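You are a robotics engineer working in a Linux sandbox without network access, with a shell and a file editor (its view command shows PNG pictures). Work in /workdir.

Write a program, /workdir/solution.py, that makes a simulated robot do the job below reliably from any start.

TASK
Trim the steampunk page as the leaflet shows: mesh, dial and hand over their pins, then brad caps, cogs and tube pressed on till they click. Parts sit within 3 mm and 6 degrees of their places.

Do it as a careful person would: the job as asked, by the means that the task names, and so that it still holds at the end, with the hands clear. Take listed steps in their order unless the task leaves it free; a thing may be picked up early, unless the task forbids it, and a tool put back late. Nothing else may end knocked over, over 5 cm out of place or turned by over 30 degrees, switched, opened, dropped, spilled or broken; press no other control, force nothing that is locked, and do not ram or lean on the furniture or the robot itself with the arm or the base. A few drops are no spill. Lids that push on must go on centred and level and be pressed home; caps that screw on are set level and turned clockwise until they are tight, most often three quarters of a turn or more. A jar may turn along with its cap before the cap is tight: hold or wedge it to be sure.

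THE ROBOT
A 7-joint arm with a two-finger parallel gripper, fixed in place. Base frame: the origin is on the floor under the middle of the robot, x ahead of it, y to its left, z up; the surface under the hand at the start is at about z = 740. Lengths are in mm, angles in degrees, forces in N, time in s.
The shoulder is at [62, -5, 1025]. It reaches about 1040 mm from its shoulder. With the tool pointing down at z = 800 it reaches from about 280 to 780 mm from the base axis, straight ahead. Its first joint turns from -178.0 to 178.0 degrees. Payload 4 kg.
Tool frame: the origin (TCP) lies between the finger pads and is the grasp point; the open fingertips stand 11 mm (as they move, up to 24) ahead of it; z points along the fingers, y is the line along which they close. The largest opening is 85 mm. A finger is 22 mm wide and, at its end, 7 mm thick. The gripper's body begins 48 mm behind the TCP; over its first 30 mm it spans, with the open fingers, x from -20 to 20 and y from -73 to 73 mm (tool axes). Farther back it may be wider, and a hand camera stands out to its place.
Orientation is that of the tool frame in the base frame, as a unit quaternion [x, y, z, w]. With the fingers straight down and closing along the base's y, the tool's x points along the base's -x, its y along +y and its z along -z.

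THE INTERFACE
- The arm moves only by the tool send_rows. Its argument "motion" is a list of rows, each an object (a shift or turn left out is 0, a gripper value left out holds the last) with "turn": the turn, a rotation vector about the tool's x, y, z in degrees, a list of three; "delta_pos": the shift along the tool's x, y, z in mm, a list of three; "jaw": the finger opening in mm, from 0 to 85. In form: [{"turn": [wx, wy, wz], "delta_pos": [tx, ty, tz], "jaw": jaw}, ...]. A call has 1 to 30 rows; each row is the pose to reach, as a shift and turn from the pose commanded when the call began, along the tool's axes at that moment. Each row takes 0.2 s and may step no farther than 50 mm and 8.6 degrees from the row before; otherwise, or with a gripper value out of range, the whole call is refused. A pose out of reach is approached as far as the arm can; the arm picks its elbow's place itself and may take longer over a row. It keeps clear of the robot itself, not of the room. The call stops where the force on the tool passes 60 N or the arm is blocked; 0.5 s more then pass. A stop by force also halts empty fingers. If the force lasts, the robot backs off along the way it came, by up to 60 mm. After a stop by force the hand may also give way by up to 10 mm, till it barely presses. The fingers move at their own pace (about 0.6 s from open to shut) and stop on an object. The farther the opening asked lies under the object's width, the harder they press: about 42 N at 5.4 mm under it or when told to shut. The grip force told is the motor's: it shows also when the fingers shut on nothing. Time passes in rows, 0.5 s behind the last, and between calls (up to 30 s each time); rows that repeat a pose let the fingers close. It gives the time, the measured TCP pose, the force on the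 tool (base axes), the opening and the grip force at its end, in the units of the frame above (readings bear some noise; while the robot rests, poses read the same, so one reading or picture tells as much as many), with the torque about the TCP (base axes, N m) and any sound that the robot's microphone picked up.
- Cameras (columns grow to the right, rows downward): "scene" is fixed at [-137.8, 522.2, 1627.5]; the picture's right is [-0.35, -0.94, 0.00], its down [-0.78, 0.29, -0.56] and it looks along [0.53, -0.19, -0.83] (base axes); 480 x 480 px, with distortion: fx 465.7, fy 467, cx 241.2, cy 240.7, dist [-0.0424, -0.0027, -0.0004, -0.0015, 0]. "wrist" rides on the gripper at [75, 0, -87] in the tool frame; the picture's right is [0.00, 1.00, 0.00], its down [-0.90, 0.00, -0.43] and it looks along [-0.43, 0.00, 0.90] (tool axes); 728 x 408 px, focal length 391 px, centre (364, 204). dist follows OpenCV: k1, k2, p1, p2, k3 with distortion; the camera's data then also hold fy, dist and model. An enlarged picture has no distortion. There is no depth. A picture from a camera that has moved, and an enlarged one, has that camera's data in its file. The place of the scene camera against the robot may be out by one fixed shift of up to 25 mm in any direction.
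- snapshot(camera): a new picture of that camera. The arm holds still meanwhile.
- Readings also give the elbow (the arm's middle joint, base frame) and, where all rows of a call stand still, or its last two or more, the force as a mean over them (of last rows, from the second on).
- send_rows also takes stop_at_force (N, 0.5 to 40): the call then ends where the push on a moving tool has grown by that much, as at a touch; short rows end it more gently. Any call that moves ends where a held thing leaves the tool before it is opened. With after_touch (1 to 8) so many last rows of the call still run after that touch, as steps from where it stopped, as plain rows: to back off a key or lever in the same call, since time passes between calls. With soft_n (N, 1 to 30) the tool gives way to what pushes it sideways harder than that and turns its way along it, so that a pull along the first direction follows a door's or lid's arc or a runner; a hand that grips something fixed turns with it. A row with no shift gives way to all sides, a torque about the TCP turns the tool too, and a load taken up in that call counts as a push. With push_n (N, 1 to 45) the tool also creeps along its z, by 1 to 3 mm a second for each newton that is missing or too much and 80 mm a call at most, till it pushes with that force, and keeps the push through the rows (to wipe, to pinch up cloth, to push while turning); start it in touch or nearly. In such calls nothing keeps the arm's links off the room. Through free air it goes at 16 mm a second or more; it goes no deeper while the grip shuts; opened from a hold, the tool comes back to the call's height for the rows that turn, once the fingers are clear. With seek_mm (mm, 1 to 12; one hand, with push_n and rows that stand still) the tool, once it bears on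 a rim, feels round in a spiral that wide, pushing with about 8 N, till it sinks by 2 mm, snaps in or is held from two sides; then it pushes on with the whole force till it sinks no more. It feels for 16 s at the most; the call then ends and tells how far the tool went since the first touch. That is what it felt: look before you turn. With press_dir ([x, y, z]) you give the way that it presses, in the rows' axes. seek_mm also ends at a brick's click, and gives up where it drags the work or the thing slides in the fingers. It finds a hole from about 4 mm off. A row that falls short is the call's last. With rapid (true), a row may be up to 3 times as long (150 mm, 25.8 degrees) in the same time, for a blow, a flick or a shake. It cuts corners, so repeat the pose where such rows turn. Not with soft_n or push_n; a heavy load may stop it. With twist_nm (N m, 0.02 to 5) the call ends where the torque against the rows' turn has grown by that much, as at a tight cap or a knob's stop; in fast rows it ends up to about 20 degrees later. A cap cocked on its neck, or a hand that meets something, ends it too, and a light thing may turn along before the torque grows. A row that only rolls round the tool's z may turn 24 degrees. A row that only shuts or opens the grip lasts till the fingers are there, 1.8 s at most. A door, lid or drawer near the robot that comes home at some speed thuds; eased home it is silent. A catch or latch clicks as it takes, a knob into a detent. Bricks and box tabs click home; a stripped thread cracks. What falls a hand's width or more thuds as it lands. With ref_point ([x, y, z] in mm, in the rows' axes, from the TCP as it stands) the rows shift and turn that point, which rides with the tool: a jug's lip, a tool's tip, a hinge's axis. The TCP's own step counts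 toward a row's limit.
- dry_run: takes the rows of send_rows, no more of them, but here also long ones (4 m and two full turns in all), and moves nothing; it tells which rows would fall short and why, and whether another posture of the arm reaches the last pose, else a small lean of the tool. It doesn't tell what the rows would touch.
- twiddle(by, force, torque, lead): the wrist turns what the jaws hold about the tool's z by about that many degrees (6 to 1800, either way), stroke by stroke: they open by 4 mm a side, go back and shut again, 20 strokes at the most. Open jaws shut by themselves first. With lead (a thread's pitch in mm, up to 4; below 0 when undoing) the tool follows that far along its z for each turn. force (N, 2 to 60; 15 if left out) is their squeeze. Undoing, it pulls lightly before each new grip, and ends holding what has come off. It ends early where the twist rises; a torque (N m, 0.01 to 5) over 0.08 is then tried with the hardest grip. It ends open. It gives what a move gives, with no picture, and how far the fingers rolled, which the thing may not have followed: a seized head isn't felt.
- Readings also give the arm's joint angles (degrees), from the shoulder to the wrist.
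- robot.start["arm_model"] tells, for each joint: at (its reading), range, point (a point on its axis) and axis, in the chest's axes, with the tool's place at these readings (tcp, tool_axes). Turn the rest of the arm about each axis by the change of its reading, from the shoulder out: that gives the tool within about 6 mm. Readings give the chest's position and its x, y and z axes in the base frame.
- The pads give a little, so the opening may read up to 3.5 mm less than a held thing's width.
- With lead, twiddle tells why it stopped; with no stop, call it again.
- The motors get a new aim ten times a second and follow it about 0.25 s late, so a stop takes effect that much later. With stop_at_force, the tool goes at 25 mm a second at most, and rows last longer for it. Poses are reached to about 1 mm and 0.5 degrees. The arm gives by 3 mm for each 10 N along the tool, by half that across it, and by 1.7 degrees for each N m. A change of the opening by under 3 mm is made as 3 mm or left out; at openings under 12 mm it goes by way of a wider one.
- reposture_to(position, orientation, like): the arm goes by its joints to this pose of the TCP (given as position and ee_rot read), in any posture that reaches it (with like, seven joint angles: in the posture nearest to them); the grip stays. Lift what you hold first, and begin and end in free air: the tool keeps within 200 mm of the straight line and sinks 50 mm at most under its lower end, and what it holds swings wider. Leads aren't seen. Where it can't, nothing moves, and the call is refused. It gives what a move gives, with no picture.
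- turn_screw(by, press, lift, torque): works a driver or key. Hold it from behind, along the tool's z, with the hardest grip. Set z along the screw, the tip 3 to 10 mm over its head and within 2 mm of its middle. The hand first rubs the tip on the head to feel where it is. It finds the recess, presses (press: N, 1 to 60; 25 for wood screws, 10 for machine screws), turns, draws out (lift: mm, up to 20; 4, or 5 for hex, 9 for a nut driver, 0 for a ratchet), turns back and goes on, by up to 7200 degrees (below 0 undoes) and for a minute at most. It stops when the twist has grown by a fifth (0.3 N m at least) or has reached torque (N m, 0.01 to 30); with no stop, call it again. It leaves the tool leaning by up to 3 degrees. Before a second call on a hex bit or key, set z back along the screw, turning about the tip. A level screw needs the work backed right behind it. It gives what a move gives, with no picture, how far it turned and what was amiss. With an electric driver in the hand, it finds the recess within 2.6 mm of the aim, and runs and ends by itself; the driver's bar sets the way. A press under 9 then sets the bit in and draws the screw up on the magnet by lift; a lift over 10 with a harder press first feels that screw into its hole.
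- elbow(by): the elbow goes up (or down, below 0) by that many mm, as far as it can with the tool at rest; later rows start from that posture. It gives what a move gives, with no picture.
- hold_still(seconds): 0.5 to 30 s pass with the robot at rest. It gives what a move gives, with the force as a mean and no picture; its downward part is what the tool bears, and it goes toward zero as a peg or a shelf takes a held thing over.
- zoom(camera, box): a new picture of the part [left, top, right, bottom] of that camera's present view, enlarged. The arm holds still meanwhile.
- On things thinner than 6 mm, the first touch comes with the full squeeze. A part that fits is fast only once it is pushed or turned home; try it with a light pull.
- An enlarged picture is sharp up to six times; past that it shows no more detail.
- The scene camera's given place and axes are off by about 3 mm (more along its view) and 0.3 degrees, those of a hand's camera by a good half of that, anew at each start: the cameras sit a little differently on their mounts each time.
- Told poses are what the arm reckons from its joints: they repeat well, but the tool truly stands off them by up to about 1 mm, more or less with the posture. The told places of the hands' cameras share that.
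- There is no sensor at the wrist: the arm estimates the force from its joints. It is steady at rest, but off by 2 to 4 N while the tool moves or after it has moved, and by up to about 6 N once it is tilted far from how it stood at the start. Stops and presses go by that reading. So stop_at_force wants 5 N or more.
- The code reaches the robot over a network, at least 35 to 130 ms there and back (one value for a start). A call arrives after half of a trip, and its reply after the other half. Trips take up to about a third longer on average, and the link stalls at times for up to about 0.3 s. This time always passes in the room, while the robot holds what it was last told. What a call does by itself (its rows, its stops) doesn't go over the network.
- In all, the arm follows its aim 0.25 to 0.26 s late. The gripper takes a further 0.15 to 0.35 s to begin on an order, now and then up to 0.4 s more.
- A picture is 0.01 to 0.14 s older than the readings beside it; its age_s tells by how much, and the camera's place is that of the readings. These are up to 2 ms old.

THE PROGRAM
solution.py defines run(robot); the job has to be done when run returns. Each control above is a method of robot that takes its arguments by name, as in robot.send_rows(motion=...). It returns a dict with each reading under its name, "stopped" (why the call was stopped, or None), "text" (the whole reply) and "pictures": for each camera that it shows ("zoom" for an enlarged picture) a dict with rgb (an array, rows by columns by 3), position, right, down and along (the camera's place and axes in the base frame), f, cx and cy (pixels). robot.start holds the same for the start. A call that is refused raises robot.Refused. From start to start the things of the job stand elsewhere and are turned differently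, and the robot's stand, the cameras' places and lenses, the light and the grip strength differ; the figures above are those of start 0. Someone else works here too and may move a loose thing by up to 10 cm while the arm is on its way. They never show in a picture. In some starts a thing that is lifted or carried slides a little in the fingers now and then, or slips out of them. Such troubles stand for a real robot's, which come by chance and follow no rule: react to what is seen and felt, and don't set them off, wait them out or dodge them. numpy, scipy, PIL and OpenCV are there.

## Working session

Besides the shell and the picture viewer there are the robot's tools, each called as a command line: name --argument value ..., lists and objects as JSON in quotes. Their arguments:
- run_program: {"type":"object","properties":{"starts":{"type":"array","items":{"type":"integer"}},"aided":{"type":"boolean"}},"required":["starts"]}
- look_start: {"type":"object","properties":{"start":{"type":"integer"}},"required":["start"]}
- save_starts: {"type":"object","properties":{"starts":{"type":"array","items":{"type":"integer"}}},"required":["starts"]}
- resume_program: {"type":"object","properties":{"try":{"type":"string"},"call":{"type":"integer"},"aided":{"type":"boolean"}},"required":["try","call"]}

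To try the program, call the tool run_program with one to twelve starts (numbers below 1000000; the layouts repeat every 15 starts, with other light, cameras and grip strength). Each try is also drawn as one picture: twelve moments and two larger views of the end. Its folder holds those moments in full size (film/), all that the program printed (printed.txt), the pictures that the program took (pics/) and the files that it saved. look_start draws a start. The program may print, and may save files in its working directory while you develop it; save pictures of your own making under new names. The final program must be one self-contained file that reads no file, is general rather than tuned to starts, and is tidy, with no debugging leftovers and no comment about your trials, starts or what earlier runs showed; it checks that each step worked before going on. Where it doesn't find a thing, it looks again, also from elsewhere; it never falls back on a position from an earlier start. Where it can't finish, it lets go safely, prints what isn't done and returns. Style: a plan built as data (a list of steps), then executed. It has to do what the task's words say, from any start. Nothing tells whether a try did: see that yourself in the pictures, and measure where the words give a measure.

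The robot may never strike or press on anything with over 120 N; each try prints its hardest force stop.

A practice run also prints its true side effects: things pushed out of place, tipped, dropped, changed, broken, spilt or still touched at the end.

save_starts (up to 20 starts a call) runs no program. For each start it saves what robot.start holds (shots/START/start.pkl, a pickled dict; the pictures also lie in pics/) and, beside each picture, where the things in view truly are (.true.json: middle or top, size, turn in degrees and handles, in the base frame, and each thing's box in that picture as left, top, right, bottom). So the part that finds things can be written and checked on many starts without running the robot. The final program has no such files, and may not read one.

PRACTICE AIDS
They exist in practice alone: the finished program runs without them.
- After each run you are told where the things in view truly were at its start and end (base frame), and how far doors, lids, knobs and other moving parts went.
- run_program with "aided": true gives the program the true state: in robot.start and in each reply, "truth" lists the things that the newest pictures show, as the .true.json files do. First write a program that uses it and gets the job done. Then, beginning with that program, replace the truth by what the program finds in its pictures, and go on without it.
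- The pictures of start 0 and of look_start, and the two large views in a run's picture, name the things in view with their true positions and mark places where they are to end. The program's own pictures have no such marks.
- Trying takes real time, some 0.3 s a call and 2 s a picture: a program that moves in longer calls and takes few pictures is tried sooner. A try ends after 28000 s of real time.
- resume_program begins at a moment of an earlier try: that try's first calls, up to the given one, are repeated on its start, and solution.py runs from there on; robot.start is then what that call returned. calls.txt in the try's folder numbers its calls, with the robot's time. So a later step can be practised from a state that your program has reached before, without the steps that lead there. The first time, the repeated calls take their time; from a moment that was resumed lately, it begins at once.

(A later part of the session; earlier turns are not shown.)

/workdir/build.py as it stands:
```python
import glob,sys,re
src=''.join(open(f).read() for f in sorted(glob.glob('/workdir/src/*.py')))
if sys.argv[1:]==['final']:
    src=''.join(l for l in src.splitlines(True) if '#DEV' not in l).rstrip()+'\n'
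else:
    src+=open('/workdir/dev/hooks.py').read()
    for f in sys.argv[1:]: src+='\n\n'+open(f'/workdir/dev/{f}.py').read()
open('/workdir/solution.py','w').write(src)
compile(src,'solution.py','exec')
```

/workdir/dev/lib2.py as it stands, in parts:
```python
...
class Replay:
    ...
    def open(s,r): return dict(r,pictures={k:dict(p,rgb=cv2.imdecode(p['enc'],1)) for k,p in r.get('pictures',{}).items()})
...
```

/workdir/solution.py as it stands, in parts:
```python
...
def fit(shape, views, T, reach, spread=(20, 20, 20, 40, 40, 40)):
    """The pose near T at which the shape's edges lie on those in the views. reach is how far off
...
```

```bash
cd /workdir && sed -n 900,1340p solution.py
```

```text
            T = fit(shape, [view], T, 6, spread=(20, 20, 10, 0.1, 0.1, 5))
            found.append((agreement(shape, [view], T), T))
    return max(found, key=lambda f: f[0])


def best_twin(kind, views, T):
    return max((T @ S for S in kind.twins), key=lambda U: merit(kind.shape, views, U))


def locate_held(kind, view, T):
    """The agreement and pose of a part that was at T in the fingers and may have slid in them."""
    shape, tool = kind.shape, view.tool
    step = min(8, math.degrees(1.9 / shape.radius))
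    turns = [np.arange(-(most // step), most // step + 1) * step for most in (32, 20 * (kind.period > 0))]
    attitudes = [Rot.from_rotvec(pitch * tool[:3, 1], degrees=True).as_matrix() @ T[:3, :3] @ turn('z', yaw)
                 for pitch, yaw in itertools.product(*turns)]
    found = [(0.07, fit(shape, [view], T, 1.6, spread=(1, 1, 0.5, 1, 1, 2)))]
    for _, U in search(shape, [view], apply(T, shape.middle), attitudes, 14, 0.7)[:4]:
        found.append((0, fit(shape, [view], U, 1.6, spread=(2, 2, 2, 3, 3, 3))))
    _, T = max(found, key=lambda f: f[0] + merit(shape, [view], f[1]))
    if kind.name == 'mesh':
        T = fit(shape, [view], best_twin(kind, [view], T), 1.0, spread=(1, 1, 0.5, 1, 1, 2))
    return agreement(shape, [view], T), T


def locate(kind, views, centre, ground):
    """The merit and pose of a part of this kind that lies near the centre, from close views."""
    shape, found = kind.shape, []
    ways = [(0, kind.rest, 0), (0.03, kind.rest, kind.lean)]
    for doubt, rest, lean in ways + [way for R in kind.tumbled for way in ((0.06, R, 0), (0.08, R, 25))]:
        for score, T in search(shape, views, centre, kind.attitudes(rest, lean), 10, 0.7)[:3]:
            T = fit(shape, views, best_twin(kind, views, fit(shape, views, T, 1.6)), 1.0)
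            options = [T]
            level = pose(kind.upright(T[:3, :3]), T[:3, 3])
            if not kind.lies and norm(offset(level, T)[3:]) < math.degrees(0.9 / shape.radius):
                level = shift(z=-ground.clearance(level, kind.points, -2)) @ level
                options.append(fit(shape, views, level, 1.6, spread=(3, 3, 0.02, 0.02, 0.02, 10)))
            for T, bonus in zip(options, (0, 0.06)):
                found.append((merit(shape, views, T) + bonus - doubt - 0.06 * min(4, max(0, ground.misfit(kind, T) - 1)), T))
    score, T = max(found, key=lambda f: f[0])
    return score, T if kind.period else T @ pose(turn('z', bearing(T[2, :2]) + 90))


def locate_seated(kind, views, seat):
    """The agreement and pose of a part that should be at about its seat."""
    shape = kind.shape
    spotted = search(shape, views, apply(seat, shape.middle), kind.attitudes(kind.rest, 0), 4, 0.7)
    starts = [seat, shift(z=2) @ seat] + [T for _, T in spotted[:2]]
    found = [fit(shape, views, best_twin(kind, views, fit(shape, views, T, 2.5)), 1.0) for T in starts]
    T = max(found, key=lambda T: merit(shape, views, T))
    return agreement(shape, views, T), kind.nearest(T, seat)


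class Survey:
    """Several views joined to one picture of the table from above, 1 mm to the pixel."""
    LOW, HIGH = np.array([-600, -207]), np.array([600, 330])

    def __init__(self, views, page):
        self.views, self.page = views, page
        x, y = np.meshgrid(*(np.arange(a, b) for a, b in zip(self.LOW, self.HIGH)))
        self.x, self.y = x, y
        grid = apply(page, np.stack([x, y, np.full(x.shape, BOARD)], -1))
        self.maps = {name: np.zeros(x.shape, np.float32) for name in ('busy', 'red', 'teal', 'grey', 'dark')}
        self.inside, self.source = np.zeros(x.shape, np.float32), np.zeros(x.shape, int)
        self.tone = np.zeros(x.shape + (3,), np.float32)
        for k, view in enumerate(views):
            uv = view.project(grid)
            rgb, inside = view.sample(uv), cv2.distanceTransform(view.shows(uv).astype(np.uint8), cv2.DIST_L2, 3)
            tone = np.log(rgb / view.wood + 0.08)
            gx, gy = np.gradient(tone, axis=(0, 1))
            xx, yy, xy = (cv2.GaussianBlur(f.sum(-1), (0, 0), 3) for f in (gx * gx, gy * gy, gx * gy))
            better = inside > np.maximum(self.inside, 3)
            busy = (xx + yy) / 2 - np.hypot((xx - yy) / 2, xy) > 7e-4
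            for name, layer in self.maps.items():
                layer[better] = (busy if name == 'busy' else view.tint(rgb, name))[better]
            self.inside[better], self.source[better], self.tone[better] = inside[better], k, tone[better]

    def compare(self, before):
        """Leaves in the maps only what has come onto the page since that survey."""
        page = (np.abs(self.x) < 108) & (np.abs(self.y) < 140) & (self.inside > 0) & (before.inside > 0)
        tone = self.tone - np.median((self.tone - before.tone)[page], 0)
        changed = np.maximum(tone - cv2.dilate(before.tone, None), cv2.erode(before.tone, None) - tone).max(-1) > 0.1
        changed = cv2.morphologyEx(np.float32(changed & page), cv2.MORPH_CLOSE, np.ones((7, 7)))
        self.maps = {name: changed.copy() for name in self.maps}

    def blank(self, outline):
        hull = cv2.convexHull(np.round(outline - self.LOW).astype(np.int32))
        for layer in self.maps.values():
            cv2.fillConvexPoly(layer, hull, 0)

    def explain(self, thing):
        """Takes a thing that is known out of the maps."""
        i = np.clip(np.round(apply(inv(self.page), thing.middle)[:2] - self.LOW).astype(int), 0, self.HIGH - self.LOW - 1)
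        view = self.views[self.source[i[1], i[0]]]
        seen = view.cast(view.project(apply(thing.T, thing.kind.points)), self.page[2, 3] + BOARD)
        self.blank(apply(inv(self.page), seen)[:, :2])

    def leaflet(self):
        """The two ends of the leaflet's foot; the leaflet is taken out of the maps."""
        pale = (self.maps['grey'] > 0.3) & (self.maps['teal'] < 0.3) & (self.y > 140)
        labels, _ = ndimage.label(pale)
        spans = [(s[1].stop - s[1].start, k + 1) for k, s in enumerate(ndimage.find_objects(labels))]
        mask = np.isin(labels, [k for span, k in spans if span > 70])
        columns = np.flatnonzero(mask.any(0))
        if not len(columns):
            return [(-330, 240), (330, 240)]
        foot = np.c_[columns, mask[:, columns].argmax(0)] + self.LOW
        lines = [(np.abs(d - at) < 2, angle, at) for angle in np.arange(-35, 35, 0.5)
                 for d in [foot @ polar(1, angle + 90)] for at in np.percentile(d, (3, 15, 30))]
        on, angle, at = max(lines, key=lambda line: line[0].sum())
        along = foot[on] @ polar(1, angle)
        unseen = max(0, 420 - np.ptp(along))
        ends = along.min() - 8 - unseen * (angle < 4), along.max() + 8 + unseen * (angle > -4)
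        left, right, left_back, right_back = (polar(s, angle) + polar(at + d, angle + 90) for d in (-1, 300) for s in ends)
        self.blank(np.array([left, right, left_back, right_back]))
        return [left, right]

    def seek(self, kind, ground, sure=0.9):
        """What may be parts of this kind, each with its score; best first."""
        name, radius, full = kind.sign
        disc = cv2.getStructuringElement(cv2.MORPH_ELLIPSE, (2 * radius + 1,) * 2).astype(np.float32)
        share = cv2.filter2D(self.maps[name], -1, disc / disc.sum())
        if name == 'grey':
            share *= cv2.blur(self.maps['busy'], (13, 13)) > 0.5
        share = cv2.GaussianBlur(share, (0, 0), radius / 5)
        flat = [R for rest in [kind.rest, *kind.tumbled] for R in kind.attitudes(rest, 0, 2.4)]
        found = []
        while share.max() > sure * full and len(found) < 200:
            j, i = np.unravel_index(share.argmax(), share.shape)
            cv2.circle(share, (int(i), int(j)), 11, 0, -1)
            spot = apply(self.page, (*(self.LOW + (i, j)), BOARD))
            view = self.views[self.source[j, i]]
            floor = spot[2] - ground.clearance(shift(*spot), skin((-6, -6, 0), (6, 6, 0), 6), -2)
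            centre = view.cast(view.project(spot), floor + (kind.rest @ kind.shape.middle)[2] + 7 * kind.lies)
            found.append(search(kind.shape, [view], centre, flat, 10, 1.0)[0] + (view,))
        found.sort(key=lambda f: -f[0])
        tilted = kind.attitudes(kind.rest, kind.lean, 3.0)
        for k, (score, T, view) in enumerate(found[:6]):
            if score < 0.45:
                other, U = search(kind.shape, [view], apply(T, kind.shape.middle), tilted, 8, 1.0)[0]
                if other - 0.03 > score:
                    found[k] = other - 0.03, U, view
        apart = []
        for score, T, view in sorted(found, key=lambda f: -f[0]):
            thing = Thing(kind, T)
            if all(norm(thing.middle - other.middle) > 1.3 * kind.shape.radius for _, other in apart):
                apart.append((score, thing))
        return apart


# ---------------------------------------------------------------- choosing a grip

STEEPEST = 62  # how far the hand may lean, in degrees


@dataclass
class Grip:
    hold: np.ndarray  # the tool's pose in the part's frame
    width: float
    opening: float
    seat: np.ndarray


def lean_cost(tools, weight):
    lean = slant(-tools[..., :3, 2])
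    return np.where(lean < STEEPEST, weight * (lean / 30) ** 2, np.inf)


def fouling_cost(kind, width, hold):
    """The cost of the fingers coming near those pieces of the part that they are not to touch."""
    x, y, z = np.moveaxis(np.float32(kind.points - hold[:, None, :3, 3]) @ np.float32(hold[:, :3, :3]), -1, 0)
    gap = np.where(np.abs(y) > width / 2 + 0.8, np.maximum(z - fingertip(width), np.abs(x) - 11.5), 9).min(1)
    return np.where(gap > 0.3, 0.4 * np.maximum(0, 1.3 - gap), np.inf)


def room_cost(ground, tools, width, opening, least):
    """The cost of the hand coming near anything at these poses and on its way in."""
    points = hand_points(width, opening)
    room = ground.clearance(tools, points)
    cost = np.where(room > least, np.where(least > 0, 0.4, 0.15) * np.maximum(0, 1.2 - room), np.inf)
    ok = np.isfinite(cost)
    for back in (5, 12):
        cost[ok] += np.where(ground.clearance(tools[ok] @ shift(z=-back), points) > 0, 0, np.inf)
    cost[ok] += 0.7 * (ground.clearance(tools[ok], points, 3) < np.minimum(room[ok], 0) - 0.5)
    cost[ok] += 2.0 * (ground.clearance(tools[ok], BODY, 8) < 6)
    return cost


def choose_grip(thing, seats, ground, kin, limit):
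    """The easiest grip by which the thing can be taken where it lies and set down at one of the
    seats, which are (pose, cost, drop allowed); None if none costs less than limit."""
    kind, best = thing.kind, None
    places, extra, drops = map(np.array, zip(*seats))
    downs, known = -places[:, 2, :3], {}

    def reach_cost(tool):
        key = tuple(np.round(np.r_[8 * tool[:3, :3].ravel(), tool[:3, 3] / 25]))
        if key not in known:
            q = kin.posture(tool)
            known[key] = np.inf if q is None or kin.solve(shift(z=55) @ tool, q) is None else 0.4 * kin.strain(q)
        return known[key]

    for pinch in kind.pinches:
        hold, cost = pinch.holds, pinch.costs
        tools = thing.T @ hold
        cost = np.where(kin.within(tools) & kin.within(shift(z=55) @ tools), cost + lean_cost(tools, 0.4), np.inf)
        for T in thing.tried:
            cost += 0.8 * (np.einsum('nij,ij->n', tools[:, :3, :3], T[:3, :3]) > 2.75)
        lean = np.degrees(np.arccos(np.clip(hold[:, :3, 2] @ downs.T, -1, 1)))
        at_seat = np.where(lean < STEEPEST, 0.7 * (lean / 30) ** 2, np.inf) + extra
        bound = cost + at_seat.min(1)
        order = np.argsort(bound)
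        for batch in np.array_split(order, math.ceil(len(order) / 400)):
            if bound[batch[0]] >= limit:
                break
            sofar = cost[batch] + fouling_cost(kind, pinch.width, hold[batch])
            batch, sofar = batch[sofar < limit], sofar[sofar < limit]
            openings = np.array([11, 6]) + pinch.width
            rooms = np.array([room_cost(ground, tools[batch], pinch.width, o, -1.2 if kind.thin else 0.3) + 0.6 * k
                              for k, o in enumerate(openings)])
            sofar = sofar + rooms.min(0)
            for k in np.argsort(sofar + at_seat[batch].min(1)):
                i = batch[k]
                if sofar[k] + at_seat[i].min() >= limit:
                    break
                spent = sofar[k] + reach_cost(tools[i])
                near = np.flatnonzero(spent + at_seat[i] < limit)
                room = room_cost(ground, places[near] @ hold[i], pinch.width, pinch.width + 6, -drops[near])
                totals = spent + at_seat[i, near] + room
                for j in np.argsort(totals)[:12]:
                    if totals[j] < limit:
                        total = totals[j] + reach_cost(places[near[j]] @ hold[i])
                        if total < limit:
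                            best = Grip(hold[i], pinch.width, openings[rooms[:, k].argmin()], places[near[j]])
                            limit = total - 0.08
    return best


def slides(T, ground, twice):
    """Yields ways to push the mesh by an edge to where it can be pinched, or with twice to where a
    second push may do that: cost, opening and tool poses. Only when it lies flat can it be steered."""
    half = np.array([25, 43, 0])
    plate, fingers, holds = skin(-half, half, 3), hand_points(50, 61), edges(50, (20, -20), (0.6,)).holds
    bends = (0,) if twice or slant(T[:3, 2]) > 3 else (0, 1, -1, 2, -2)
    for side, bend in itertools.product(range(0, 360, 90), bends):
        reach = half[side // 90 % 2]
        frame = pose(turn('z', bearing(T[:3, 0]) + side), T[:3, 3]) @ shift(x=-reach)
        step = frame @ pose(turn('z', bend), (3, 0, 0)) @ inv(frame)
        lying, moves = [ground.settle(T, plate)], [frame @ shift(x=-4), frame]
        while len(lying) < 55 - 8 * abs(bend) and ground.clearance(step @ lying[-1], plate, 0) > -1.4:
            lying.append(ground.settle(step @ lying[-1], plate))
            moves.append(step @ moves[-1])
        free, onward = np.array([ground.clearance(U @ holds, fingers, 2).max() > -0.8 for U in lying]), {}
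        for jaw, off, about in itertools.product((34, 24, 12, 0), (0, -6, 6), (0, 180)):
            if jaw < 12 * (bool(off) + bool(bend)):
                continue
            path = np.array(moves) @ pose(down(about), (-11, off, fingertip(jaw)))
            lifts = np.maximum.accumulate(0.2 - ground.clearance(path, hand_points(jaw, jaw + 7)))[1:]
            edge = at_height(spin(box(0, jaw + 4, (-reach, off)), side), 0)
            lowest = np.minimum.accumulate([apply(U, edge)[:, 2].min() for U in [T] + lying])[1:] - frame[2, 3]
            ends = np.flatnonzero(lifts < lowest + 0.8)[1:-1]
            for k in {*ends[3::6], *ends[-1:]} if twice else ends[free[ends - 1] & free[ends] & free[ends + 1]]:
                if k not in onward:
                    onward[k] = (min((way[0] for way in slides(lying[k], ground, False)), default=9) if twice
                                 else 0.3 * (6 - free[max(0, k - 2):k + 4].sum()))
                cost = onward[k] + (k + 3) / (6 + min(jaw, 24)) + abs(bend) / 2 + abs(off) / 40
                yield cost, jaw, shift(z=lifts[k]) @ path[:k + 2]


# ---------------------------------------------------------------- looking about

class Bench:
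    """What is known of the table, and the ways to move over it and look at it."""

    def __init__(self, robot):
        self.robot, self.arm = robot, Arm(robot)
        self.kin, self.kinds, self.artwork = self.arm.kin, make_kinds(), page_shape()
        self.page, self.leaflet = None, [(-330, 165), (330, 165)]
        self.things, self.held, self.load = [], None, np.zeros((0, 3))
        self.glances, self.duds = [], []

    def ground(self, without=None):
        return Ground(self.page, self.leaflet, [t for t in self.things if t is not without and t is not self.held])

    def above(self, T):
        """The pose straight over T at which the fingers and their load pass over everything."""
        points = np.vstack([hand_points(min(self.arm.width, 20), self.arm.width), self.load])
        return shift(z=max(0, self.page[2, 3] + CRUISE - apply(T, points)[:, 2].min())) @ T

    def rise(self):
        raised = self.above(self.arm.aim)
        if self.arm.misses(raised, 4):
            self.arm.line(raised, 15)

    def route(self, goal, q, width):
        """Poses through free air to the goal; the tool turns the way that leads to the joints q."""
        arm, ground, points = self.arm, self.ground(), np.vstack([hand_points(width), self.load])
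        start, end = arm.aim[:3, 3], goal[:3, 3]

        def attitude(s):
            return self.kin.forward(arm.q + s * (q - arm.q))[0][:3, :3]

        turns = Rot.from_matrix([attitude(s) for s in np.linspace(0, 1, 13)])
        sweep = np.degrees((turns[:-1].inv() * turns[1:]).magnitude()).max() * 12
        room = min(10, ground.clearance(np.array([arm.T, goal]), points, 5).min() - 1)
        for detour in (0, 20, 40, 80, 140):
            bulge = detour * unit(apply(self.page, (0, -60, 200)) - (start + end) / 2)
            n = math.ceil(max(1, sweep / 6.5, (norm(end - start) + 3.2 * detour) / 42))
            path = [pose(attitude(s), start + s * (end - start) + bulge * math.sin(math.pi * s)) for s in np.arange(1, n) / n]
            if ground.clearance(np.array(path + [goal]), points, 5).min() > room:
                break
        return path + [goal] * 2

    def travel(self, goal, jaw=None):
        """Takes the hand through free air to the goal."""
        arm, q = self.arm, self.kin.posture(goal)
        if q is None:
            raise Trouble('out of reach')
        self.rise()
        self.mind_load()
        for _ in range(8):
            stopped = arm.follow(self.route(goal, q, max(arm.width, jaw or 0)), jaw)
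            self.mind_load()
            if "near the robot's body" not in str(stopped):  # after that halt the arm takes another posture
                break
        if not stopped and arm.misses(goal, 3):
            arm.line(shift(z=70) @ arm.aim)
            arm.reposture(shift(z=70) @ goal, q)
            arm.line(goal, 20)
        elif abs(arm.q[2]) > math.radians(35):
            arm.note(self.robot.elbow(by=150), goal)
        self.mind_load()
        if arm.misses(goal, 3):
            raise Trouble('the hand did not get there')

    def mind_load(self):
        if self.held and not self.arm.gripping():
            self.things.remove(self.held)
            self.held, self.load = None, np.zeros((0, 3))
            raise Trouble('it slipped out of the fingers')

    def stances(self, point, distance, sides=(0,), yaws=None, tilt=0):
        """Tool poses of one orientation from which the hand camera sees the point, one for each
        of the angles off to its side."""
        ground, points = self.ground(), hand_points(85)
        outward, now, best = bearing(point), bearing(-self.arm.T[:3, 0]), None
        for lean in (0, 15, -15, 30):
            for yaw in outward + np.arange(60, 301, 30) if yaws is None else yaws:
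                R = turn('z', outward) @ turn('y', -lean) @ down(yaw - outward, tilt)
                rays = [R @ self.arm.camera[:3, :3] @ unit(np.array([math.tan(math.radians(s)), -0.2, 1])) for s in sides]
                poses = [pose(R, point - distance * ray - R @ self.arm.camera[:3, 3]) for ray in rays]
                postures = [self.kin.posture(T) for T in poses]
                if ground.clearance(np.array(poses), points, 8).min() > 8 and all(q is not None for q in postures):
                    cost = max(map(self.kin.strain, postures)) + abs(lean) / 15 + abs((yaw - now + 180) % 360 - 180) / 120
                    if best is None or cost < best[0]:
                        best = cost, poses
            if best is not None and best[0] < 1 + abs(lean) / 15:
                break
        if best is None:
            raise Trouble('no place to look from')
        return sorted(best[1], key=lambda T: norm(T[:3, 3] - self.arm.T[:3, 3]))

    def look(self, point, distance, field=None, **how):
        views = []
        for T in self.stances(point, distance, **how):
            self.travel(T, 85)
            views.append(self.arm.snap(point, field))
        return views

    def find_page(self):
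        """Looks from high up where the scene camera suggests, then all round."""
        guesses = [T[:2, 3] for T in spot_page(View(self.robot.snapshot(camera='scene')['pictures']['scene']))]
        for at in guesses[:1] + [polar(r, a) for r in (540, 440) for a in (45, 20, 70, -5, -30, -55, 95, -80)]:
            goal = pose(down(bearing(at)), (*(unit(at) * np.clip(norm(at) - 130, 330, 560)), TABLE_TOP + 340))
            q = self.kin.posture(goal)
            if q is not None:
                with contextlib.suppress(Trouble):
                    self.arm.reposture(goal, q)
                    score, T = locate_page(self.artwork, self.arm.snap())
                    if score > 0.35:
                        self.page = T
                        return self.calibrate()
        raise Trouble('the page was not found')

    def calibrate(self):
        """Finds the page's exact pose and how the hand camera sits on its mount."""
        views, back = [], bearing(self.page[:3, 3]) + 180
        for yaw, tilt, distance in ((-110, -25, 200), (-70, 25, 190), (0, -5, 220), (70, 25, 190), (110, -25, 200)):
            views += self.look(self.page[:3, 3], distance, yaws=[back + yaw, back + 0.7 * yaw], tilt=tilt)
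        found, attitudes = [], [self.page[:3, :3] @ turn('z', a) for a in (-1, 0, 1)]
        for v in views:
            _, T = search(self.artwork, [v], self.page[:3, 3], attitudes, 20, 1.0)[0]
            T = fit(self.artwork, [v], T, 4, spread=(8, 8, 5, .5, .5, 2))
            if agreement(self.artwork, [v], T) > 0.55:
                points, target, normal, weight = v.match(self.artwork, T, 2)
                found.append((v, *(a[weight > 0.3] for a in (points, target, normal))))

        def misses(x):
            """x holds the mount's correction, the page's, and how far the arm strayed for each view."""
            tilt = Rot.from_matrix((self.page @ nudge(x[6:12]))[:3, :3]).as_euler('xyz', degrees=True)[:2]
            out = [x[:6] / (2, 2, 3, .2, .2, .2), tilt / 0.05, x[12:] / 0.15]
            for (v, points, target, normal), stray in zip(found, x[12:].reshape(-1, 3)):
                uv = v.project(apply(self.page @ nudge(x[6:12]), points) + stray, v.told @ nudge(x[:6]))
                out.append(((uv - target) * normal).sum(1))
            return np.concatenate(out)

        x = least_squares(misses, np.zeros(12 + 3 * len(found)), loss='soft_l1').x
        if len(found) < 4 or np.abs(x[12:]).max() > 2:
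            raise Trouble('the views of the page do not agree')
        self.arm.mount, self.page = nudge(x[:6]), self.page @ nudge(x[6:12])

    def glance(self):
        """The page from straight above, always seen from the same place."""
        return Survey(self.look(self.page[:3, 3], 350, 215, yaws=[bearing(self.page[:3, 0])], tilt=-20), self.page)

    def survey(self, wide=False):
        """Looks over the board, the table round it and the page, and lists the loose parts anew."""
        yaw, views = bearing(self.page[:3, 0]), []
        stations = [(x, 0) for x in range(-340, 341, 170)]
        if wide:
            stations = [(-340, 150), (-500, 150), (-500, -30)] + stations + [(500, -30), (500, 150), (340, 150)]
        for at in stations[::-1 if apply(inv(self.page), self.arm.T[:3, 3])[0] > 0 else 1]:
            with contextlib.suppress(Trouble):
                views += self.look(apply(self.page, (*at, 0)), 390, 255, yaws=[yaw, yaw + 180], tilt=-10)
        if not self.glances:
            bare = apply(self.page, [(x, y, BOARD) for x in np.r_[-300:-110:10, 120:310:10] for y in range(-140, 141, 10)])
            colours = [v.sample(v.project(bare))[v.shows(v.project(bare))] for v in views]
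            self.arm.wood[:] = np.median(np.vstack(colours), 0)
        table, page = Survey(views, self.page), self.glance()
        self.glances = self.glances or [page]
        page.compare(self.glances[0 if wide else -1])
        self.leaflet = table.leaflet()
        table.blank(box(191, 255))
        self.things = [t for t in self.things if t.placed]
        for thing in self.things if wide else []:
            page.explain(thing)
        ground, hunches = self.ground(), []
        for kind in self.kinds.values():
            found = table.seek(kind, ground) + page.seek(kind, ground, 0.4) if self.lacks(kind) else []
            found = [(score - 0.3 * sum(d.kind is kind and norm(d.middle - thing.middle) < 11 for d in self.duds), thing)
                     for score, thing in found]
```

```bash
cd /workdir && sed -n 1340,1750p solution.py
```

```text
                     for score, thing in found]
            for score, thing in sorted(found, key=lambda f: -f[0]):
                if score < 0.3:
                    hunches.append((score, thing))
                elif self.admit(thing, [t for t in self.things if t.kind is kind]):
                    table.explain(thing)
                    page.explain(thing)
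        for score, thing in sorted(hunches, key=lambda f: -f[0]):
            self.admit(thing, [t for t in self.things if not t.placed or t.kind is thing.kind])

    def lacks(self, kind):
        return sum(t.kind is kind for t in self.things) < kind.count

    def admit(self, thing, rivals):
        """Lists the thing if one of its kind is lacking and none of the rivals lies there."""
        radius = max(22, thing.kind.shape.radius)
        free = all(norm(thing.middle - t.middle) > 0.5 * max(radius, t.kind.shape.radius) for t in rivals)
        if free and self.lacks(thing.kind):
            self.things.append(thing)
        return thing in self.things

    def close_ups(self, point, field):
        """Yields two close views of the point from different sides, then two more from another quarter."""
        yield self.look(point, 180, field, sides=(-24, 24))
        now = bearing(-self.arm.T[:3, 0])
        with contextlib.suppress(Trouble):
            yield self.look(point, 180, field, sides=(-24, 24), yaws=now + np.arange(60, 301, 30))

    def inspect(self, thing):
        """Looks closely at a loose part; says whether it is there."""
        kind, centre, best = thing.kind, thing.middle, 0
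        for views in self.close_ups(centre, kind.field):
            score, T = locate(kind, views, centre, self.ground(thing))
            if score > max(best, 0.35):
                best, thing.T = score, T
            if not 0.1 < score < 0.55:
                break
        if not best:
            self.things.remove(thing)
            self.duds.append(thing)
        return best > 0

    def find(self, kind):
        """A loose part of this kind, seen from close by; one that lies on the page comes first."""
        for wide in (False, False, False, True, True, True):
            if wide or any(map(self.lacks, self.kinds.values())):
                self.survey(wide)
            loose = [t for t in self.things if t.kind is kind and not t.placed]
            for thing in sorted(loose, key=lambda t: not self.on_page(t))[:1]:
                if self.inspect(thing):
                    return thing
        raise Trouble('it was not found')

    def on_page(self, thing):
        return (np.abs(apply(inv(self.page), thing.middle)[:2]) < (108, 140)).all()


# ---------------------------------------------------------------- fitting the parts

@dataclass(eq=False)
class Place:
    part: str
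    at: tuple  # on the page
    yaw: float
    entry: float  # how far over its place the part clears its pins or clips
    click: bool = True
    play: float = 4  # by how many degrees it may be askew when it has been put on


MESH = Place('mesh', (-50, 35, 0), 0, 10.2, click=False)
HAND = Place('hand', (40, 62, 8), 30, 16, click=False, play=40)
PLAN = [('attach', MESH),
        ('attach', Place('dial', (40, 62, 0), 0, 24, click=False)),
        ('attach', HAND),
        ('point', HAND),
        ('attach', Place('cap', (40, 62, 16), 0, 8)),
        ('attach', MESH),  # only looked at, if it still lies right
        ('attach', Place('cap', (-50, 71, 2.4), 0, 7.8)),
        ('attach', Place('cap', (-50, -1, 2.4), 0, 7.8)),
        ('attach', Place('large cog', (50, -70, 2), 0, 8.2)),
        ('attach', Place('middle cog', (16.4, -36.4, 2), 0, 8.2)),
        ('attach', Place('small cog', (44.7, -16.6, 2), 0, 8.2)),
        ('attach', Place('tube', (-46, -88, 11.2), 0, 7)),
        ('point', HAND)]  # it turns freely on its pin, so the pressing may have stirred it
SHOVE = 22  # how far a part is pushed at a time


class Fitter(Bench):
    """Takes parts up, puts them on the page and presses them home."""

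    def __init__(self, robot):
        super().__init__(robot)
        self.fitted = {}  # the part that has been put on at each place

    def seat(self, place, page=None):
        return (self.page if page is None else page) @ pose(turn('z', place.yaw) @ self.kinds[place.part].rest, place.at)

    def take(self, thing, grip):
        """Picks the thing up; it is looked at once more from just above."""
        arm, kind = self.arm, thing.kind
        thing.tried += (thing.T @ grip.hold,)
        self.travel(self.above(thing.T @ grip.hold @ shift(z=-12)), 85)
        view = arm.snap(thing.middle, kind.field)
        T = fit(kind.shape, [view], thing.T, 1.6, spread=(0.6, 0.6, 0.2, 0.3, 0.3, 1))
        if agreement(kind.shape, [view], T) < 0.3:
            raise Trouble('it has moved')
        thing.T = kind.nearest(T, thing.T)
        at = thing.T @ grip.hold
        arm.jaws(grip.opening)
        if arm.creep([at @ shift(z=-12), at @ shift(z=-5), at]):
            if arm.misses(at, 2.5):
                raise Trouble('the fingers met something')
            arm.line(shift(z=0.3) @ arm.aim)
        arm.jaws(grip.width - kind.squeeze)
        if not arm.gripping() or abs(arm.width - grip.width + 0.5) > 3:
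            raise Trouble('the fingers missed it')
        inside = inv(arm.T) @ thing.T
        inside[1, 3] = inv(grip.hold)[1, 3]
        self.carry(thing, inside)
        arm.line(shift(z=8) @ arm.aim, 3)
        self.rise()
        self.mind_load()
        thing.tried = thing.pushed = ()

    def carry(self, thing, inside):
        """Notes that the thing is in the fingers at that pose of the tool frame."""
        self.held, self.inside, self.load = thing, inside, apply(inside, thing.kind.points)

    def gauge(self):
        """Sees how the held thing sits in the fingers."""
        arm, kind = self.arm, self.held.kind
        before = arm.T @ self.inside
        score, T = locate_held(kind, arm.snap(apply(before, kind.shape.middle), 0.9 * kind.field), before)
        if score < 0.3:
            raise Trouble('it sits badly in the fingers')
        self.carry(self.held, inv(arm.T) @ T)

    def sight_page(self):
        """The page's pose as the hand camera sees it from here."""
        view = self.arm.snap()
        for thing in self.things:
            view.hide(apply(self.arm.T @ self.inside if thing is self.held else thing.T, thing.kind.points))
        page = fit(self.artwork, [view], self.page, 2.5, spread=(1.5, 1.5, 0.3, 0.02, 0.02, 0.2))
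        return page

    def let_go(self):
        """Opens the fingers a little and draws them away."""
        arm = self.arm
        arm.jaws(arm.width + 7)
        if self.held:
            self.held.T = arm.T @ self.inside
        self.held, self.load = None, np.zeros((0, 3))
        arm.line(arm.aim @ shift(z=-12), 5)
        self.rise()

    def put_on(self, place, grip):
        """Lowers the held part over its pins or into its clips and lets it go."""
        arm, kind = self.arm, self.held.kind
        hover = shift(z=place.entry + 12) @ grip.seat @ inv(self.inside)
        self.travel(self.above(hover))
        for _ in range(4):
            arm.creep([hover, hover])
            self.mind_load()
            self.gauge()
            home = kind.nearest(self.seat(place, self.sight_page()), arm.T @ self.inside) @ inv(self.inside)
            hover = shift(z=place.entry + 8) @ home
            short = np.clip(0.5 - self.ground().clearance(home, hand_points(arm.width), -1), -0.3, 4.5)
            arm.line(hover, 5)
            self.mind_load()
            arm.creep([shift(z=place.entry + 2) @ home, shift(z=short) @ home])
            self.mind_load()
            left = arm.T[2, 3] - home[2, 3]
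            if left < max(3.5, place.entry - 5, short + 1.5):
                return self.let_go()
            arm.line(hover, 5)
        raise Trouble('it did not go onto its place')

    def spare_seats(self, thing):
        """Ways to set the thing down on a bare spot of the board, each with its cost."""
        kind, ground = thing.kind, self.ground(thing)
        disc = np.vstack([at_height(circle(r), 0) for r in np.arange(2, kind.shape.radius + 28, 4)])
        spots = [self.page @ shift(x, y, BOARD) for x in range(-280, 281, 10) for y in range(-110, 111, 10) if abs(x) > 130]
        spots = np.array([T for T in spots if 420 < norm(T[:2, 3]) < 680])
        rough = np.abs(ground.clearance(spots, disc)) + np.abs(ground.clearance(spots @ shift(x=0.1), disc, 2))
        spot = spots[np.argmin(200 * rough + norm(spots[:, :3, 3] - thing.middle, axis=1)), :3, 3]
        ways = [(kind.rest, 0)] + [(turn('z', -side) @ turn('x', tilt) @ turn('z', side) @ kind.rest, cost)
                                   for tilt, cost in kind.topples for side in range(0, 360, 20)
                                   if tilt < max(50, slant(thing.T[:3, 2]) - 35)]
        if norm(spot - thing.middle) > 25:
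            ways.append((thing.T[:3, :3], 3.5))
        seats = []
        for (R, cost), yaw in itertools.product(ways, range(0, 360, 90)):
            R = turn('z', yaw + bearing(spot)) @ R
            foot = np.r_[(R @ kind.shape.middle)[:2], (kind.points @ R[2]).min()]
            seats.append((pose(R, spot - foot), cost, 2.0))
        return seats

    def put_aside(self, seat):
        """Sets the held part down on the board."""
        arm = self.arm
        self.travel(self.above(seat @ inv(self.inside)))
        with contextlib.suppress(Trouble):
            self.gauge()
        rest = shift(z=self.page[2, 3] + BOARD - apply(arm.aim, self.load)[:, 2].min()) @ arm.aim
        arm.creep([shift(z=8) @ rest, rest])
        self.mind_load()
        self.let_go()

    def make_safe(self):
        """After a mishap: leaves the fingers empty and in free air."""
        with contextlib.suppress(Trouble):
            if self.held:
                self.held.T = self.arm.T @ self.inside
                seats = self.spare_seats(self.held)
                self.put_aside(max((s[0] for s in seats), key=lambda T: np.trace(T[:3, :3].T @ self.held.T[:3, :3])))
        if self.arm.gripping() or self.held:
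            self.let_go()
        self.rise()

    def shoves(self, thing):
        """Yields ways to push the thing towards more room with the fingertips: cost, opening, tool poses."""
        kind, points, full, ground = thing.kind, hand_points(0), self.ground(), self.ground(thing)
        body, outward = apply(thing.T, kind.points), bearing(thing.middle)
        for angle in range(0, 360, 15):
            way, across = np.r_[polar(1, angle), 0], np.r_[polar(1, angle + 90), 0]
            moved = shift(*SHOVE * way) @ thing.T
            if ground.clearance(moved, kind.points, -1) < -2:
                continue
            crowding = sum(np.clip(-ground.clearance(moved, kind.points, margin), 0, 10) for margin in (4, 8, 12, 16))
            for side, lean, yaw in itertools.product((0, -0.3, 0.3), range(0, 41, 5), (0, 180)):
                R = turn('z', outward) @ turn('y', -lean) @ down(yaw)
                at = pose(R, thing.middle + side * np.ptp(body @ across) * across - fingertip(0) * R[:, 2])
                at = shift(z=body[:, 2].min() + 1.5 - apply(at, points)[:, 2].min()) @ at
                path = np.array([shift(*s * way) @ at for s in range(-70, 30, 2)])
                free = np.flatnonzero(full.clearance(path[:36], points, 2) > 0.5)
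                path = path[free.max(initial=0):][:SHOVE // 2 + 3]
                if len(free) and ground.clearance(path, points).min() > 0.5 and self.kin.within(path).all():
                    yield crowding / 10 + abs(norm(moved[:2, 3]) - 550) / 15 + lean / 30 + abs(side), 0, path

    def shove(self, thing):
        """Pushes a part that cannot be gripped where it lies."""
        arm = self.arm
        rounds = [slides(thing.T, self.ground(thing), twice) for twice in (False, True)]
        for options in rounds if thing.kind.thin else [self.shoves(thing)]:
            for _, jaw, path in sorted(options, key=lambda option: option[0]):
                start, end = path[0], path[-1]
                if any(norm(start[:3, 3] - place) < 5 for place in thing.pushed):
                    continue
                joints = [self.kin.posture(T) for T in (self.above(start), start, end)]
                if all(q is not None for q in joints) and np.abs(joints[2] - joints[1]).max() < 2.5:
                    self.travel(self.above(start), jaw)
                    thing.pushed += (start[:3, 3],)
                    if not arm.creep([shift(z=8) @ start, start]):
                        arm.follow([*path, end], stop_at_force=9)
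                        thing.T = arm.T @ inv(path[1]) @ thing.T
                    arm.line(shift(*path[-2][:3, 3] - end[:3, 3]) @ arm.aim)
                    return self.rise()
        raise Trouble('there is no way to take it')

    def fetch(self, place):
        """Gets a part for the place into the fingers; one that lies awkwardly is first moved to
        somewhere better. Returns the part and the grip, which is None if it lies on its place."""
        kind, seat = self.kinds[place.part], self.seat(place)
        for _ in range(5):
            thing = self.find(kind)
            off = offset(seat, kind.nearest(thing.T, seat))
            if norm(off[:3]) < 1.8 and norm(off[3:]) < 3.5:
                return thing, None
            seats = [(seat @ S, norm(offset(thing.T, seat @ S)[3:]) / 900 * kind.thin, 3.5) for S in kind.same]
            ground = self.ground(thing)
            grip = choose_grip(thing, seats, ground, self.kin, 5)
            spare = None if grip else choose_grip(thing, self.spare_seats(thing), ground, self.kin, 9)
            if spare:
                self.take(thing, spare)
                self.put_aside(spare.seat)
            elif grip := grip or choose_grip(thing, seats, ground, self.kin, 9):
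                self.take(thing, grip)
                return thing, grip
            else:
                self.shove(thing)
        raise Trouble('there is no way to take it')

    def upright_tool(self, tip, yaw):
        """The easier of the two upright tool poses with the fingertips there, closing across yaw."""
        poses = [pose(down(yaw + half), np.add(tip, (0, 0, fingertip(0)))) for half in (0, 180)]
        costs = [np.inf if q is None else self.kin.strain(q) for q in map(self.kin.posture, poses)]
        return poses[np.argmin([cost + norm(offset(self.arm.T, T)[3:]) / 180 for cost, T in zip(costs, poses)])]

    def press(self, place):
        """Presses on the part with the shut fingertips, harder and harder, until it clicks."""
        arm, seat, tip = self.arm, self.seat(place), (0, 0, fingertip(0))
        top = apply(seat, self.kinds[place.part].points)[:, 2].max()
        at = self.upright_tool((*seat[:2, 3], top), bearing(self.page[:3, 0]))
        self.travel(self.above(at), 0)
        arm.creep([shift(z=8) @ at, shift(z=-3) @ at])
        touched, across = apply(arm.T, tip), np.zeros(3)
        for force in (10, 17, 24, 31, 38, 45, 45, 51):
            if arm.clicks > 0:
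                break
            arm.push(force, across)
            across = (0.6 * (touched - apply(arm.T, tip)) + 0.1 * np.array(arm.reply['contact_force'])) * (1, 1, 0)
        arm.push(2)
        arm.line(shift(z=10) @ arm.aim, 4)
        self.rise()

    def covering(self, place):
        """The parts that have been put on top of the one at the place."""
        return [thing for other, thing in self.fitted.items()
                if other.at[2] > place.at[2] + 1 and math.dist(other.at[:2], place.at[:2]) < 40]

    def check(self, place, mm, degrees):
        """By how many degrees the part is askew; infinity if it is not on its place within mm.
        If it seems out by more than these limits, it is looked at from more sides."""
        thing, seat, views = self.fitted[place], self.seat(place), []
        kind = thing.kind
        for more in self.close_ups(apply(seat, kind.shape.middle), max(100, kind.field)):
            views += more
            page = fit(self.artwork, views, self.page, 1.6, spread=(1, 1, 0.3, 0.02, 0.02, 0.1))
            for other, view in itertools.product(self.covering(place), more):
                view.hide(apply(other.T, other.kind.points))
            seat = self.seat(place, page)
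            score, thing.T = locate_seated(kind, views, seat)
            off, turned = thing.T[:3, 3] - seat[:3, 3], offset(seat, thing.T)[3:]
            there = score > 0.4 and max(norm(off[:2]), abs(off[2]) - 0.7) < mm and norm(turned[:2]) < 9
            askew = turned[2] if there else np.inf
            if abs(askew) < degrees:
                break
        return askew

    def attach(self, place):
        """Does what is still to be done to fit a part at the place, and checks it."""
        if place not in self.fitted:
            thing, grip = self.fetch(place)
            self.arm.clicks = 0
            if grip:
                self.put_on(place, grip)
            self.fitted[place], thing.placed, thing.clicked = thing, True, self.arm.clicks > 0
        thing = self.fitted[place]
        if not thing.clicked and abs(self.check(place, 2.2, place.play)) > place.play:
            thing.placed = False
            del self.fitted[place]
            raise Trouble('it does not sit right')
        if place.click and not thing.clicked:
            self.arm.clicks = 0
            self.press(place)
            thing.clicked = self.arm.clicks > 0
            if not thing.clicked:
                raise Trouble('it did not click home')
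        self.duds = []
        if not any(self.on_page(t) for t in self.things if not t.placed):
            self.glances[1:] = [self.glance()]

    def point(self, place):
        """Turns the watch hand to its angle: the fingers close round its arrowhead, just short of
        gripping it, so this also works under its cap."""
        arm, seat, lead = self.arm, self.seat(place), 0
        for play in (3, 3, 3.5, 3.5, 4, 4.5):
            askew = self.check(place, 3, play) if place in self.fitted else np.inf
            if abs(askew) < play:
                return
            if askew == np.inf:
                if not self.covering(place):
                    self.attach(place)
                continue
            lead -= 1.5 * np.sign(askew)  # makes up for the slack between the fingers
            yaw = bearing(seat[:3, 0]) + askew - np.clip(askew, -25, 25) + lead
            at = self.upright_tool((*(self.fitted[place].T[:2, 3] + polar(20, yaw)), seat[2, 3] + 0.3), yaw)
            self.travel(self.above(at), 34)
            arm.creep([shift(z=8) @ at, at, at])
            if not arm.misses(at, 2):
                arm.jaws(7.8)
                if arm.gripping():
                    arm.jaws(14)
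            arm.line(shift(z=10) @ arm.aim, 2)
            self.rise()
        raise Trouble('it does not point right')

    def insist(self, action, place):
        """Does a step of the plan, and after a mishap starts it again from how things then lie."""
        for tries_left in reversed(range(7)):
            try:
                return getattr(self, action)(place)
            except (Trouble, self.robot.Refused) as trouble:
                self.make_safe()
                if not tries_left:
                    raise Trouble(f'{place.part}: {trouble}') from trouble

    def wind_up(self):
        """Checks all that was fitted and takes the hand away. Returns the places that are done."""
        done = []
        with contextlib.suppress(Trouble, self.robot.Refused):
            if self.page is not None:
                self.make_safe()
                for place, thing in self.fitted.items():
                    if thing.clicked == place.click and abs(self.check(place, 3, 6)) < 6:
                        done.append(place)
                self.glance()
        return done


def run(robot):
    fitter = Fitter(robot)
    try:
        fitter.find_page()
        for action, place in PLAN:
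            fitter.insist(action, place)
    except (Trouble, robot.Refused) as trouble:
        print('Stopped:', trouble)
    done = fitter.wind_up()
    left = [place.part for place in dict.fromkeys(place for _, place in PLAN) if place not in done]
    print('Not done: ' + ', '.join(left) if left else 'The page is trimmed.')
```

```bash
cd /workdir && grep -n -B3 -A4 "page = fit(self.artwork, \[view\], self.page, 2.5" src/h_fit.py; python - <<'E'
import re
p='/workdir/src/h_fit.py'
s=open(p).read()
lines=s.splitlines(True)
i=[k for k,l in enumerate(lines) if 'page = fit(self.artwork, [view], self.page, 2.5' in l][0]
j=i+1
while lines[j].strip()!='return page': j+=1
lines[i]=lines[i].replace('page = fit(','return fit(')
del lines[i+1:j+1]
open(p,'w').write(''.join(lines))
E
python build.py final && grep -n -A6 "def sight_page" solution.py; python -m pyflakes solution.py 2>&1 | head; cp solution.py final_v1.py; md5sum solution.py
```

```text
86-        view = self.arm.snap()
87-        for thing in self.things:
88-            view.hide(apply(self.arm.T @ self.inside if thing is self.held else thing.T, thing.kind.points))
89:        page = fit(self.artwork, [view], self.page, 2.5, spread=(1.5, 1.5, 0.3, 0.02, 0.02, 0.2))
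90-        print('   page %.2f' % agreement(self.artwork, [view], page), offset(self.page, page).round(1))  #DEV
91-        return page
92-
93-    def let_go(self):
1477:    def sight_page(self):
1478-        """The page's pose as the hand camera sees it from here."""
1479-        view = self.arm.snap()
1480-        for thing in self.things:
1481-            view.hide(apply(self.arm.T @ self.inside if thing is self.held else thing.T, thing.kind.points))
1482-        return fit(self.artwork, [view], self.page, 2.5, spread=(1.5, 1.5, 0.3, 0.02, 0.02, 0.2))
1483-
python3.13: No module named pyflakes
c8670d07ea227fffb445fce975fe6285  solution.py
```

run_program --starts '[100,101,102,103,104]'

```text
start 100: the program ran to its end; ended at 767 s after 443 calls; force stops 0; side effects: none; picture: runs/038_start100/film.png
truly, at the start (base frame, mm): stiffened mesh patch middle [525.0, 340.0, 758.0], turned -90.0 degrees; pocket watch dial middle [609.0, -12.0, 752.0], turned -14.0 degrees; red watch hand middle [575.0, -110.0, 753.0], turned -114.0 degrees; silver brad cap middle [334.0, -57.0, 755.0], turned -107.0 degrees; silver brad cap middle [435.0, 30.0, 755.0], turned -115.0 degrees; silver brad cap middle [395.0, 29.0, 755.0], turned -4.0 degrees; large page cog middle [431.0, 460.0, 756.0], turned 2.0 degrees; middle page cog middle [359.0, 477.0, 756.0], turned -54.0 degrees; small page cog middle [362.0, 389.0, 756.0], turned -179.0 degrees; teal glitter tube middle [561.0, 462.0, 756.0], turned -19.0 degrees; mesh-printed board page middle [460.0, 175.0, 763.0], turned -90.0 degrees; page project board middle [460.0, 175.0, 748.0], turned -90.0 degrees
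truly, at the end (base frame, mm): stiffened mesh patch middle [495.0, 225.0, 754.0], turned -90.0 degrees; pocket watch dial middle [530.0, 135.0, 757.0], turned -91.0 degrees; red watch hand middle [526.0, 127.0, 765.0], turned -62.0 degrees; silver brad cap middle [459.0, 225.0, 761.0], turned -171.0 degrees; silver brad cap middle [522.0, 135.0, 775.0], turned -105.0 degrees; silver brad cap middle [531.0, 225.0, 761.0], turned -111.0 degrees; large page cog middle [390.0, 125.0, 762.0], turned -30.0 degrees; middle page cog middle [424.0, 159.0, 762.0], turned -90.0 degrees; small page cog middle [444.0, 131.0, 762.0], turned -10.0 degrees; teal glitter tube middle [372.0, 221.0, 764.0], turned 90.0 degrees; mesh-printed board page middle [460.0, 175.0, 763.0], turned -90.0 degrees; page project board middle [460.0, 175.0, 748.0], turned -90.0 degrees; page leaflet middle [804.0, 188.0, 873.0], turned -84.0 degrees
The page is trimmed.

start 101: the program ran to its end; ended at 905 s after 512 calls; force stops 0; side effects: none; picture: runs/038_start101/film.png
truly, at the start (base frame, mm): stiffened mesh patch middle [525.0, 240.0, 758.0], turned -90.0 degrees; pocket watch dial middle [573.0, -217.0, 753.0], turned 157.0 degrees; red watch hand middle [619.0, 90.0, 745.0], turned -67.0 degrees; silver brad cap middle [477.0, -41.0, 755.0], turned 100.0 degrees; silver brad cap middle [284.0, -51.0, 747.0], turned 75.0 degrees; silver brad cap middle [301.0, 32.0, 746.0], turned 57.0 degrees; large page cog middle [434.0, 398.0, 753.0], turned -9.0 degrees; middle page cog middle [368.0, 357.0, 756.0], turned 87.0 degrees; small page cog middle [303.0, 343.0, 752.0], turned 104.0 degrees; teal glitter tube middle [603.0, 359.0, 756.0], turned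 53.0 degrees; mesh-printed board page middle [460.0, 75.0, 763.0], turned -90.0 degrees; page project board middle [460.0, 75.0, 748.0], turned -90.0 degrees; page leaflet middle [787.0, 74.0, 873.0], turned -80.0 degrees
truly, at the end (base frame, mm): stiffened mesh patch middle [496.0, 125.0, 754.0], turned -90.0 degrees; pocket watch dial middle [530.0, 35.0, 757.0], turned -90.0 degrees; red watch hand middle [527.0, 27.0, 765.0], turned -60.0 degrees; silver brad cap middle [522.0, 35.0, 775.0], turned 122.0 degrees; silver brad cap middle [459.0, 125.0, 761.0], turned 146.0 degrees; silver brad cap middle [531.0, 125.0, 761.0], turned 170.0 degrees; large page cog middle [390.0, 25.0, 762.0], turned 90.0 degrees; middle page cog middle [424.0, 58.0, 762.0], turned -89.0 degrees; small page cog middle [444.0, 30.0, 762.0], turned -90.0 degrees; teal glitter tube middle [372.0, 121.0, 764.0], turned -90.0 degrees; mesh-printed board page middle [460.0, 75.0, 763.0], turned -90.0 degrees; page project board middle [460.0, 75.0, 748.0], turned -90.0 degrees; page leaflet middle [787.0, 74.0, 873.0], turned -80.0 degrees
The page is trimmed.

start 102: the program ran to its end; ended at 457 s after 305 calls; force stops 0; side effects: none; picture: runs/038_start102/film.png
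truly, at the start (base frame, mm): stiffened mesh patch middle [272.0, 541.0, 758.0], turned -45.0 degrees; pocket watch dial middle [644.0, 283.0, 753.0], turned 113.0 degrees; red watch hand middle [435.0, 508.0, 749.0], turned 24.0 degrees; silver brad cap middle [384.0, 237.0, 755.0], turned -25.0 degrees; silver brad cap middle [344.0, 201.0, 755.0], turned 133.0 degrees; silver brad cap middle [446.0, 100.0, 755.0], turned -31.0 degrees; large page cog middle [111.0, 378.0, 752.0], turned -46.0 degrees; middle page cog middle [146.0, 563.0, 756.0], turned 122.0 degrees; small page cog middle [91.0, 459.0, 756.0], turned 34.0 degrees; teal glitter tube middle [179.0, 676.0, 752.0], turned -27.0 degrees
truly, at the end (base frame, mm): stiffened mesh patch middle [333.0, 439.0, 754.0], turned -45.0 degrees; pocket watch dial middle [421.0, 399.0, 757.0], turned -44.0 degrees; red watch hand middle [424.0, 392.0, 765.0], turned -10.0 degrees; silver brad cap middle [415.0, 394.0, 775.0], turned -67.0 degrees; silver brad cap middle [358.0, 464.0, 761.0], turned 78.0 degrees; silver brad cap middle [307.0, 413.0, 761.0], turned -85.0 degrees; large page cog middle [111.0, 378.0, 752.0], turned -46.0 degrees; middle page cog middle [146.0, 563.0, 756.0], turned 122.0 degrees; small page cog middle [91.0, 459.0, 756.0], turned 34.0 degrees; teal glitter tube middle [178.0, 676.0, 752.0], turned -27.0 degrees; mesh-printed board page middle [343.0, 378.0, 763.0], turned -45.0 degrees; page project board middle [343.0, 378.0, 748.0], turned -45.0 degrees; page leaflet middle [641.0, 545.0, 873.0], turned -44.0 degrees
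Stopped: large cog: the hand did not get there
Not done: large cog, middle cog, small cog, tube

start 103: the program ran to its end; ended at 740 s after 442 calls; force stops 0; side effects: none; picture: runs/038_start103/film.png
truly, at the start (base frame, mm): stiffened mesh patch middle [237.0, 718.0, 758.0], turned -45.0 degrees; pocket watch dial middle [509.0, 454.0, 753.0], turned 36.0 degrees; red watch hand middle [604.0, 473.0, 744.0], turned -57.0 degrees; silver brad cap middle [402.0, 296.0, 755.0], turned -166.0 degrees; silver brad cap middle [407.0, 465.0, 755.0], turned -155.0 degrees; silver brad cap middle [192.0, 438.0, 746.0], turned 146.0 degrees; large page cog middle [90.0, 557.0, 754.0], turned 62.0 degrees; middle page cog middle [134.0, 663.0, 756.0], turned 81.0 degrees; small page cog middle [149.0, 598.0, 756.0], turned -67.0 degrees; teal glitter tube middle [107.0, 824.0, 747.0], turned 62.0 degrees; mesh-printed board page middle [308.0, 555.0, 763.0], turned -45.0 degrees; page project board middle [308.0, 555.0, 748.0], turned -45.0 degrees
truly, at the end (base frame, mm): stiffened mesh patch middle [297.0, 616.0, 754.0], turned -45.0 degrees; pocket watch dial middle [385.0, 577.0, 757.0], turned -45.0 degrees; red watch hand middle [388.0, 569.0, 765.0], turned -16.0 degrees; silver brad cap middle [272.0, 590.0, 761.0], turned -162.0 degrees; silver brad cap middle [380.0, 571.0, 775.0], turned -65.0 degrees; silver brad cap middle [322.0, 641.0, 761.0], turned 146.0 degrees; large page cog middle [293.0, 471.0, 762.0], turned 15.0 degrees; middle page cog middle [293.0, 518.0, 762.0], turned -45.0 degrees; small page cog middle [327.0, 512.0, 762.0], turned 154.0 degrees; teal glitter tube middle [213.0, 526.0, 764.0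], turned -45.0 degrees; mesh-printed board page middle [308.0, 556.0, 763.0], turned -45.0 degrees; page project board middle [308.0, 555.0, 748.0], turned -45.0 degrees; page leaflet middle [592.0, 733.0, 873.0], turned -38.0 degrees
The page is trimmed.

start 104: the program ran to its end; ended at 781 s after 470 calls; force stops 0; side effects: none; picture: runs/038_start104/film.png
truly, at the start (base frame, mm): stiffened mesh patch middle [272.0, 612.0, 758.0], turned -45.0 degrees; pocket watch dial middle [551.0, 396.0, 753.0], turned -50.0 degrees; red watch hand middle [521.0, 454.0, 753.0], turned -36.0 degrees; silver brad cap middle [376.0, 221.0, 755.0], turned 126.0 degrees; silver brad cap middle [354.0, 250.0, 755.0], turned 58.0 degrees; silver brad cap middle [284.0, 279.0, 746.0], turned 98.0 degrees; large page cog middle [168.0, 462.0, 756.0], turned 40.0 degrees; middle page cog middle [18.0, 544.0, 752.0], turned -131.0 degrees; small page cog middle [83.0, 654.0, 747.0], turned 41.0 degrees; teal glitter tube middle [184.0, 759.0, 752.0], turned 160.0 degrees; mesh-printed board page middle [343.0, 449.0, 763.0], turned -45.0 degrees; page project board middle [343.0, 449.0, 748.0], turned -45.0 degrees
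truly, at the end (base frame, mm): stiffened mesh patch middle [333.0, 509.0, 754.0], turned -45.0 degrees; pocket watch dial middle [421.0, 469.0, 757.0], turned -45.0 degrees; red watch hand middle [424.0, 462.0, 765.0], turned -17.0 degrees; silver brad cap middle [307.0, 484.0, 761.0], turned 71.0 degrees; silver brad cap middle [416.0, 465.0, 775.0], turned -28.0 degrees; silver brad cap middle [358.0, 535.0, 761.0], turned 18.0 degrees; large page cog middle [329.0, 364.0, 762.0], turned 15.0 degrees; middle page cog middle [329.0, 412.0, 762.0], turned -45.0 degrees; small page cog middle [363.0, 406.0, 762.0], turned 75.0 degrees; teal glitter tube middle [249.0, 419.0, 764.0], turned 135.0 degrees; mesh-printed board page middle [343.0, 449.0, 763.0], turned -45.0 degrees; page project board middle [343.0, 449.0, 748.0], turned -45.0 degrees; page leaflet middle [499.0, 752.0, 873.0], turned -62.0 degrees
The page is trimmed.
```

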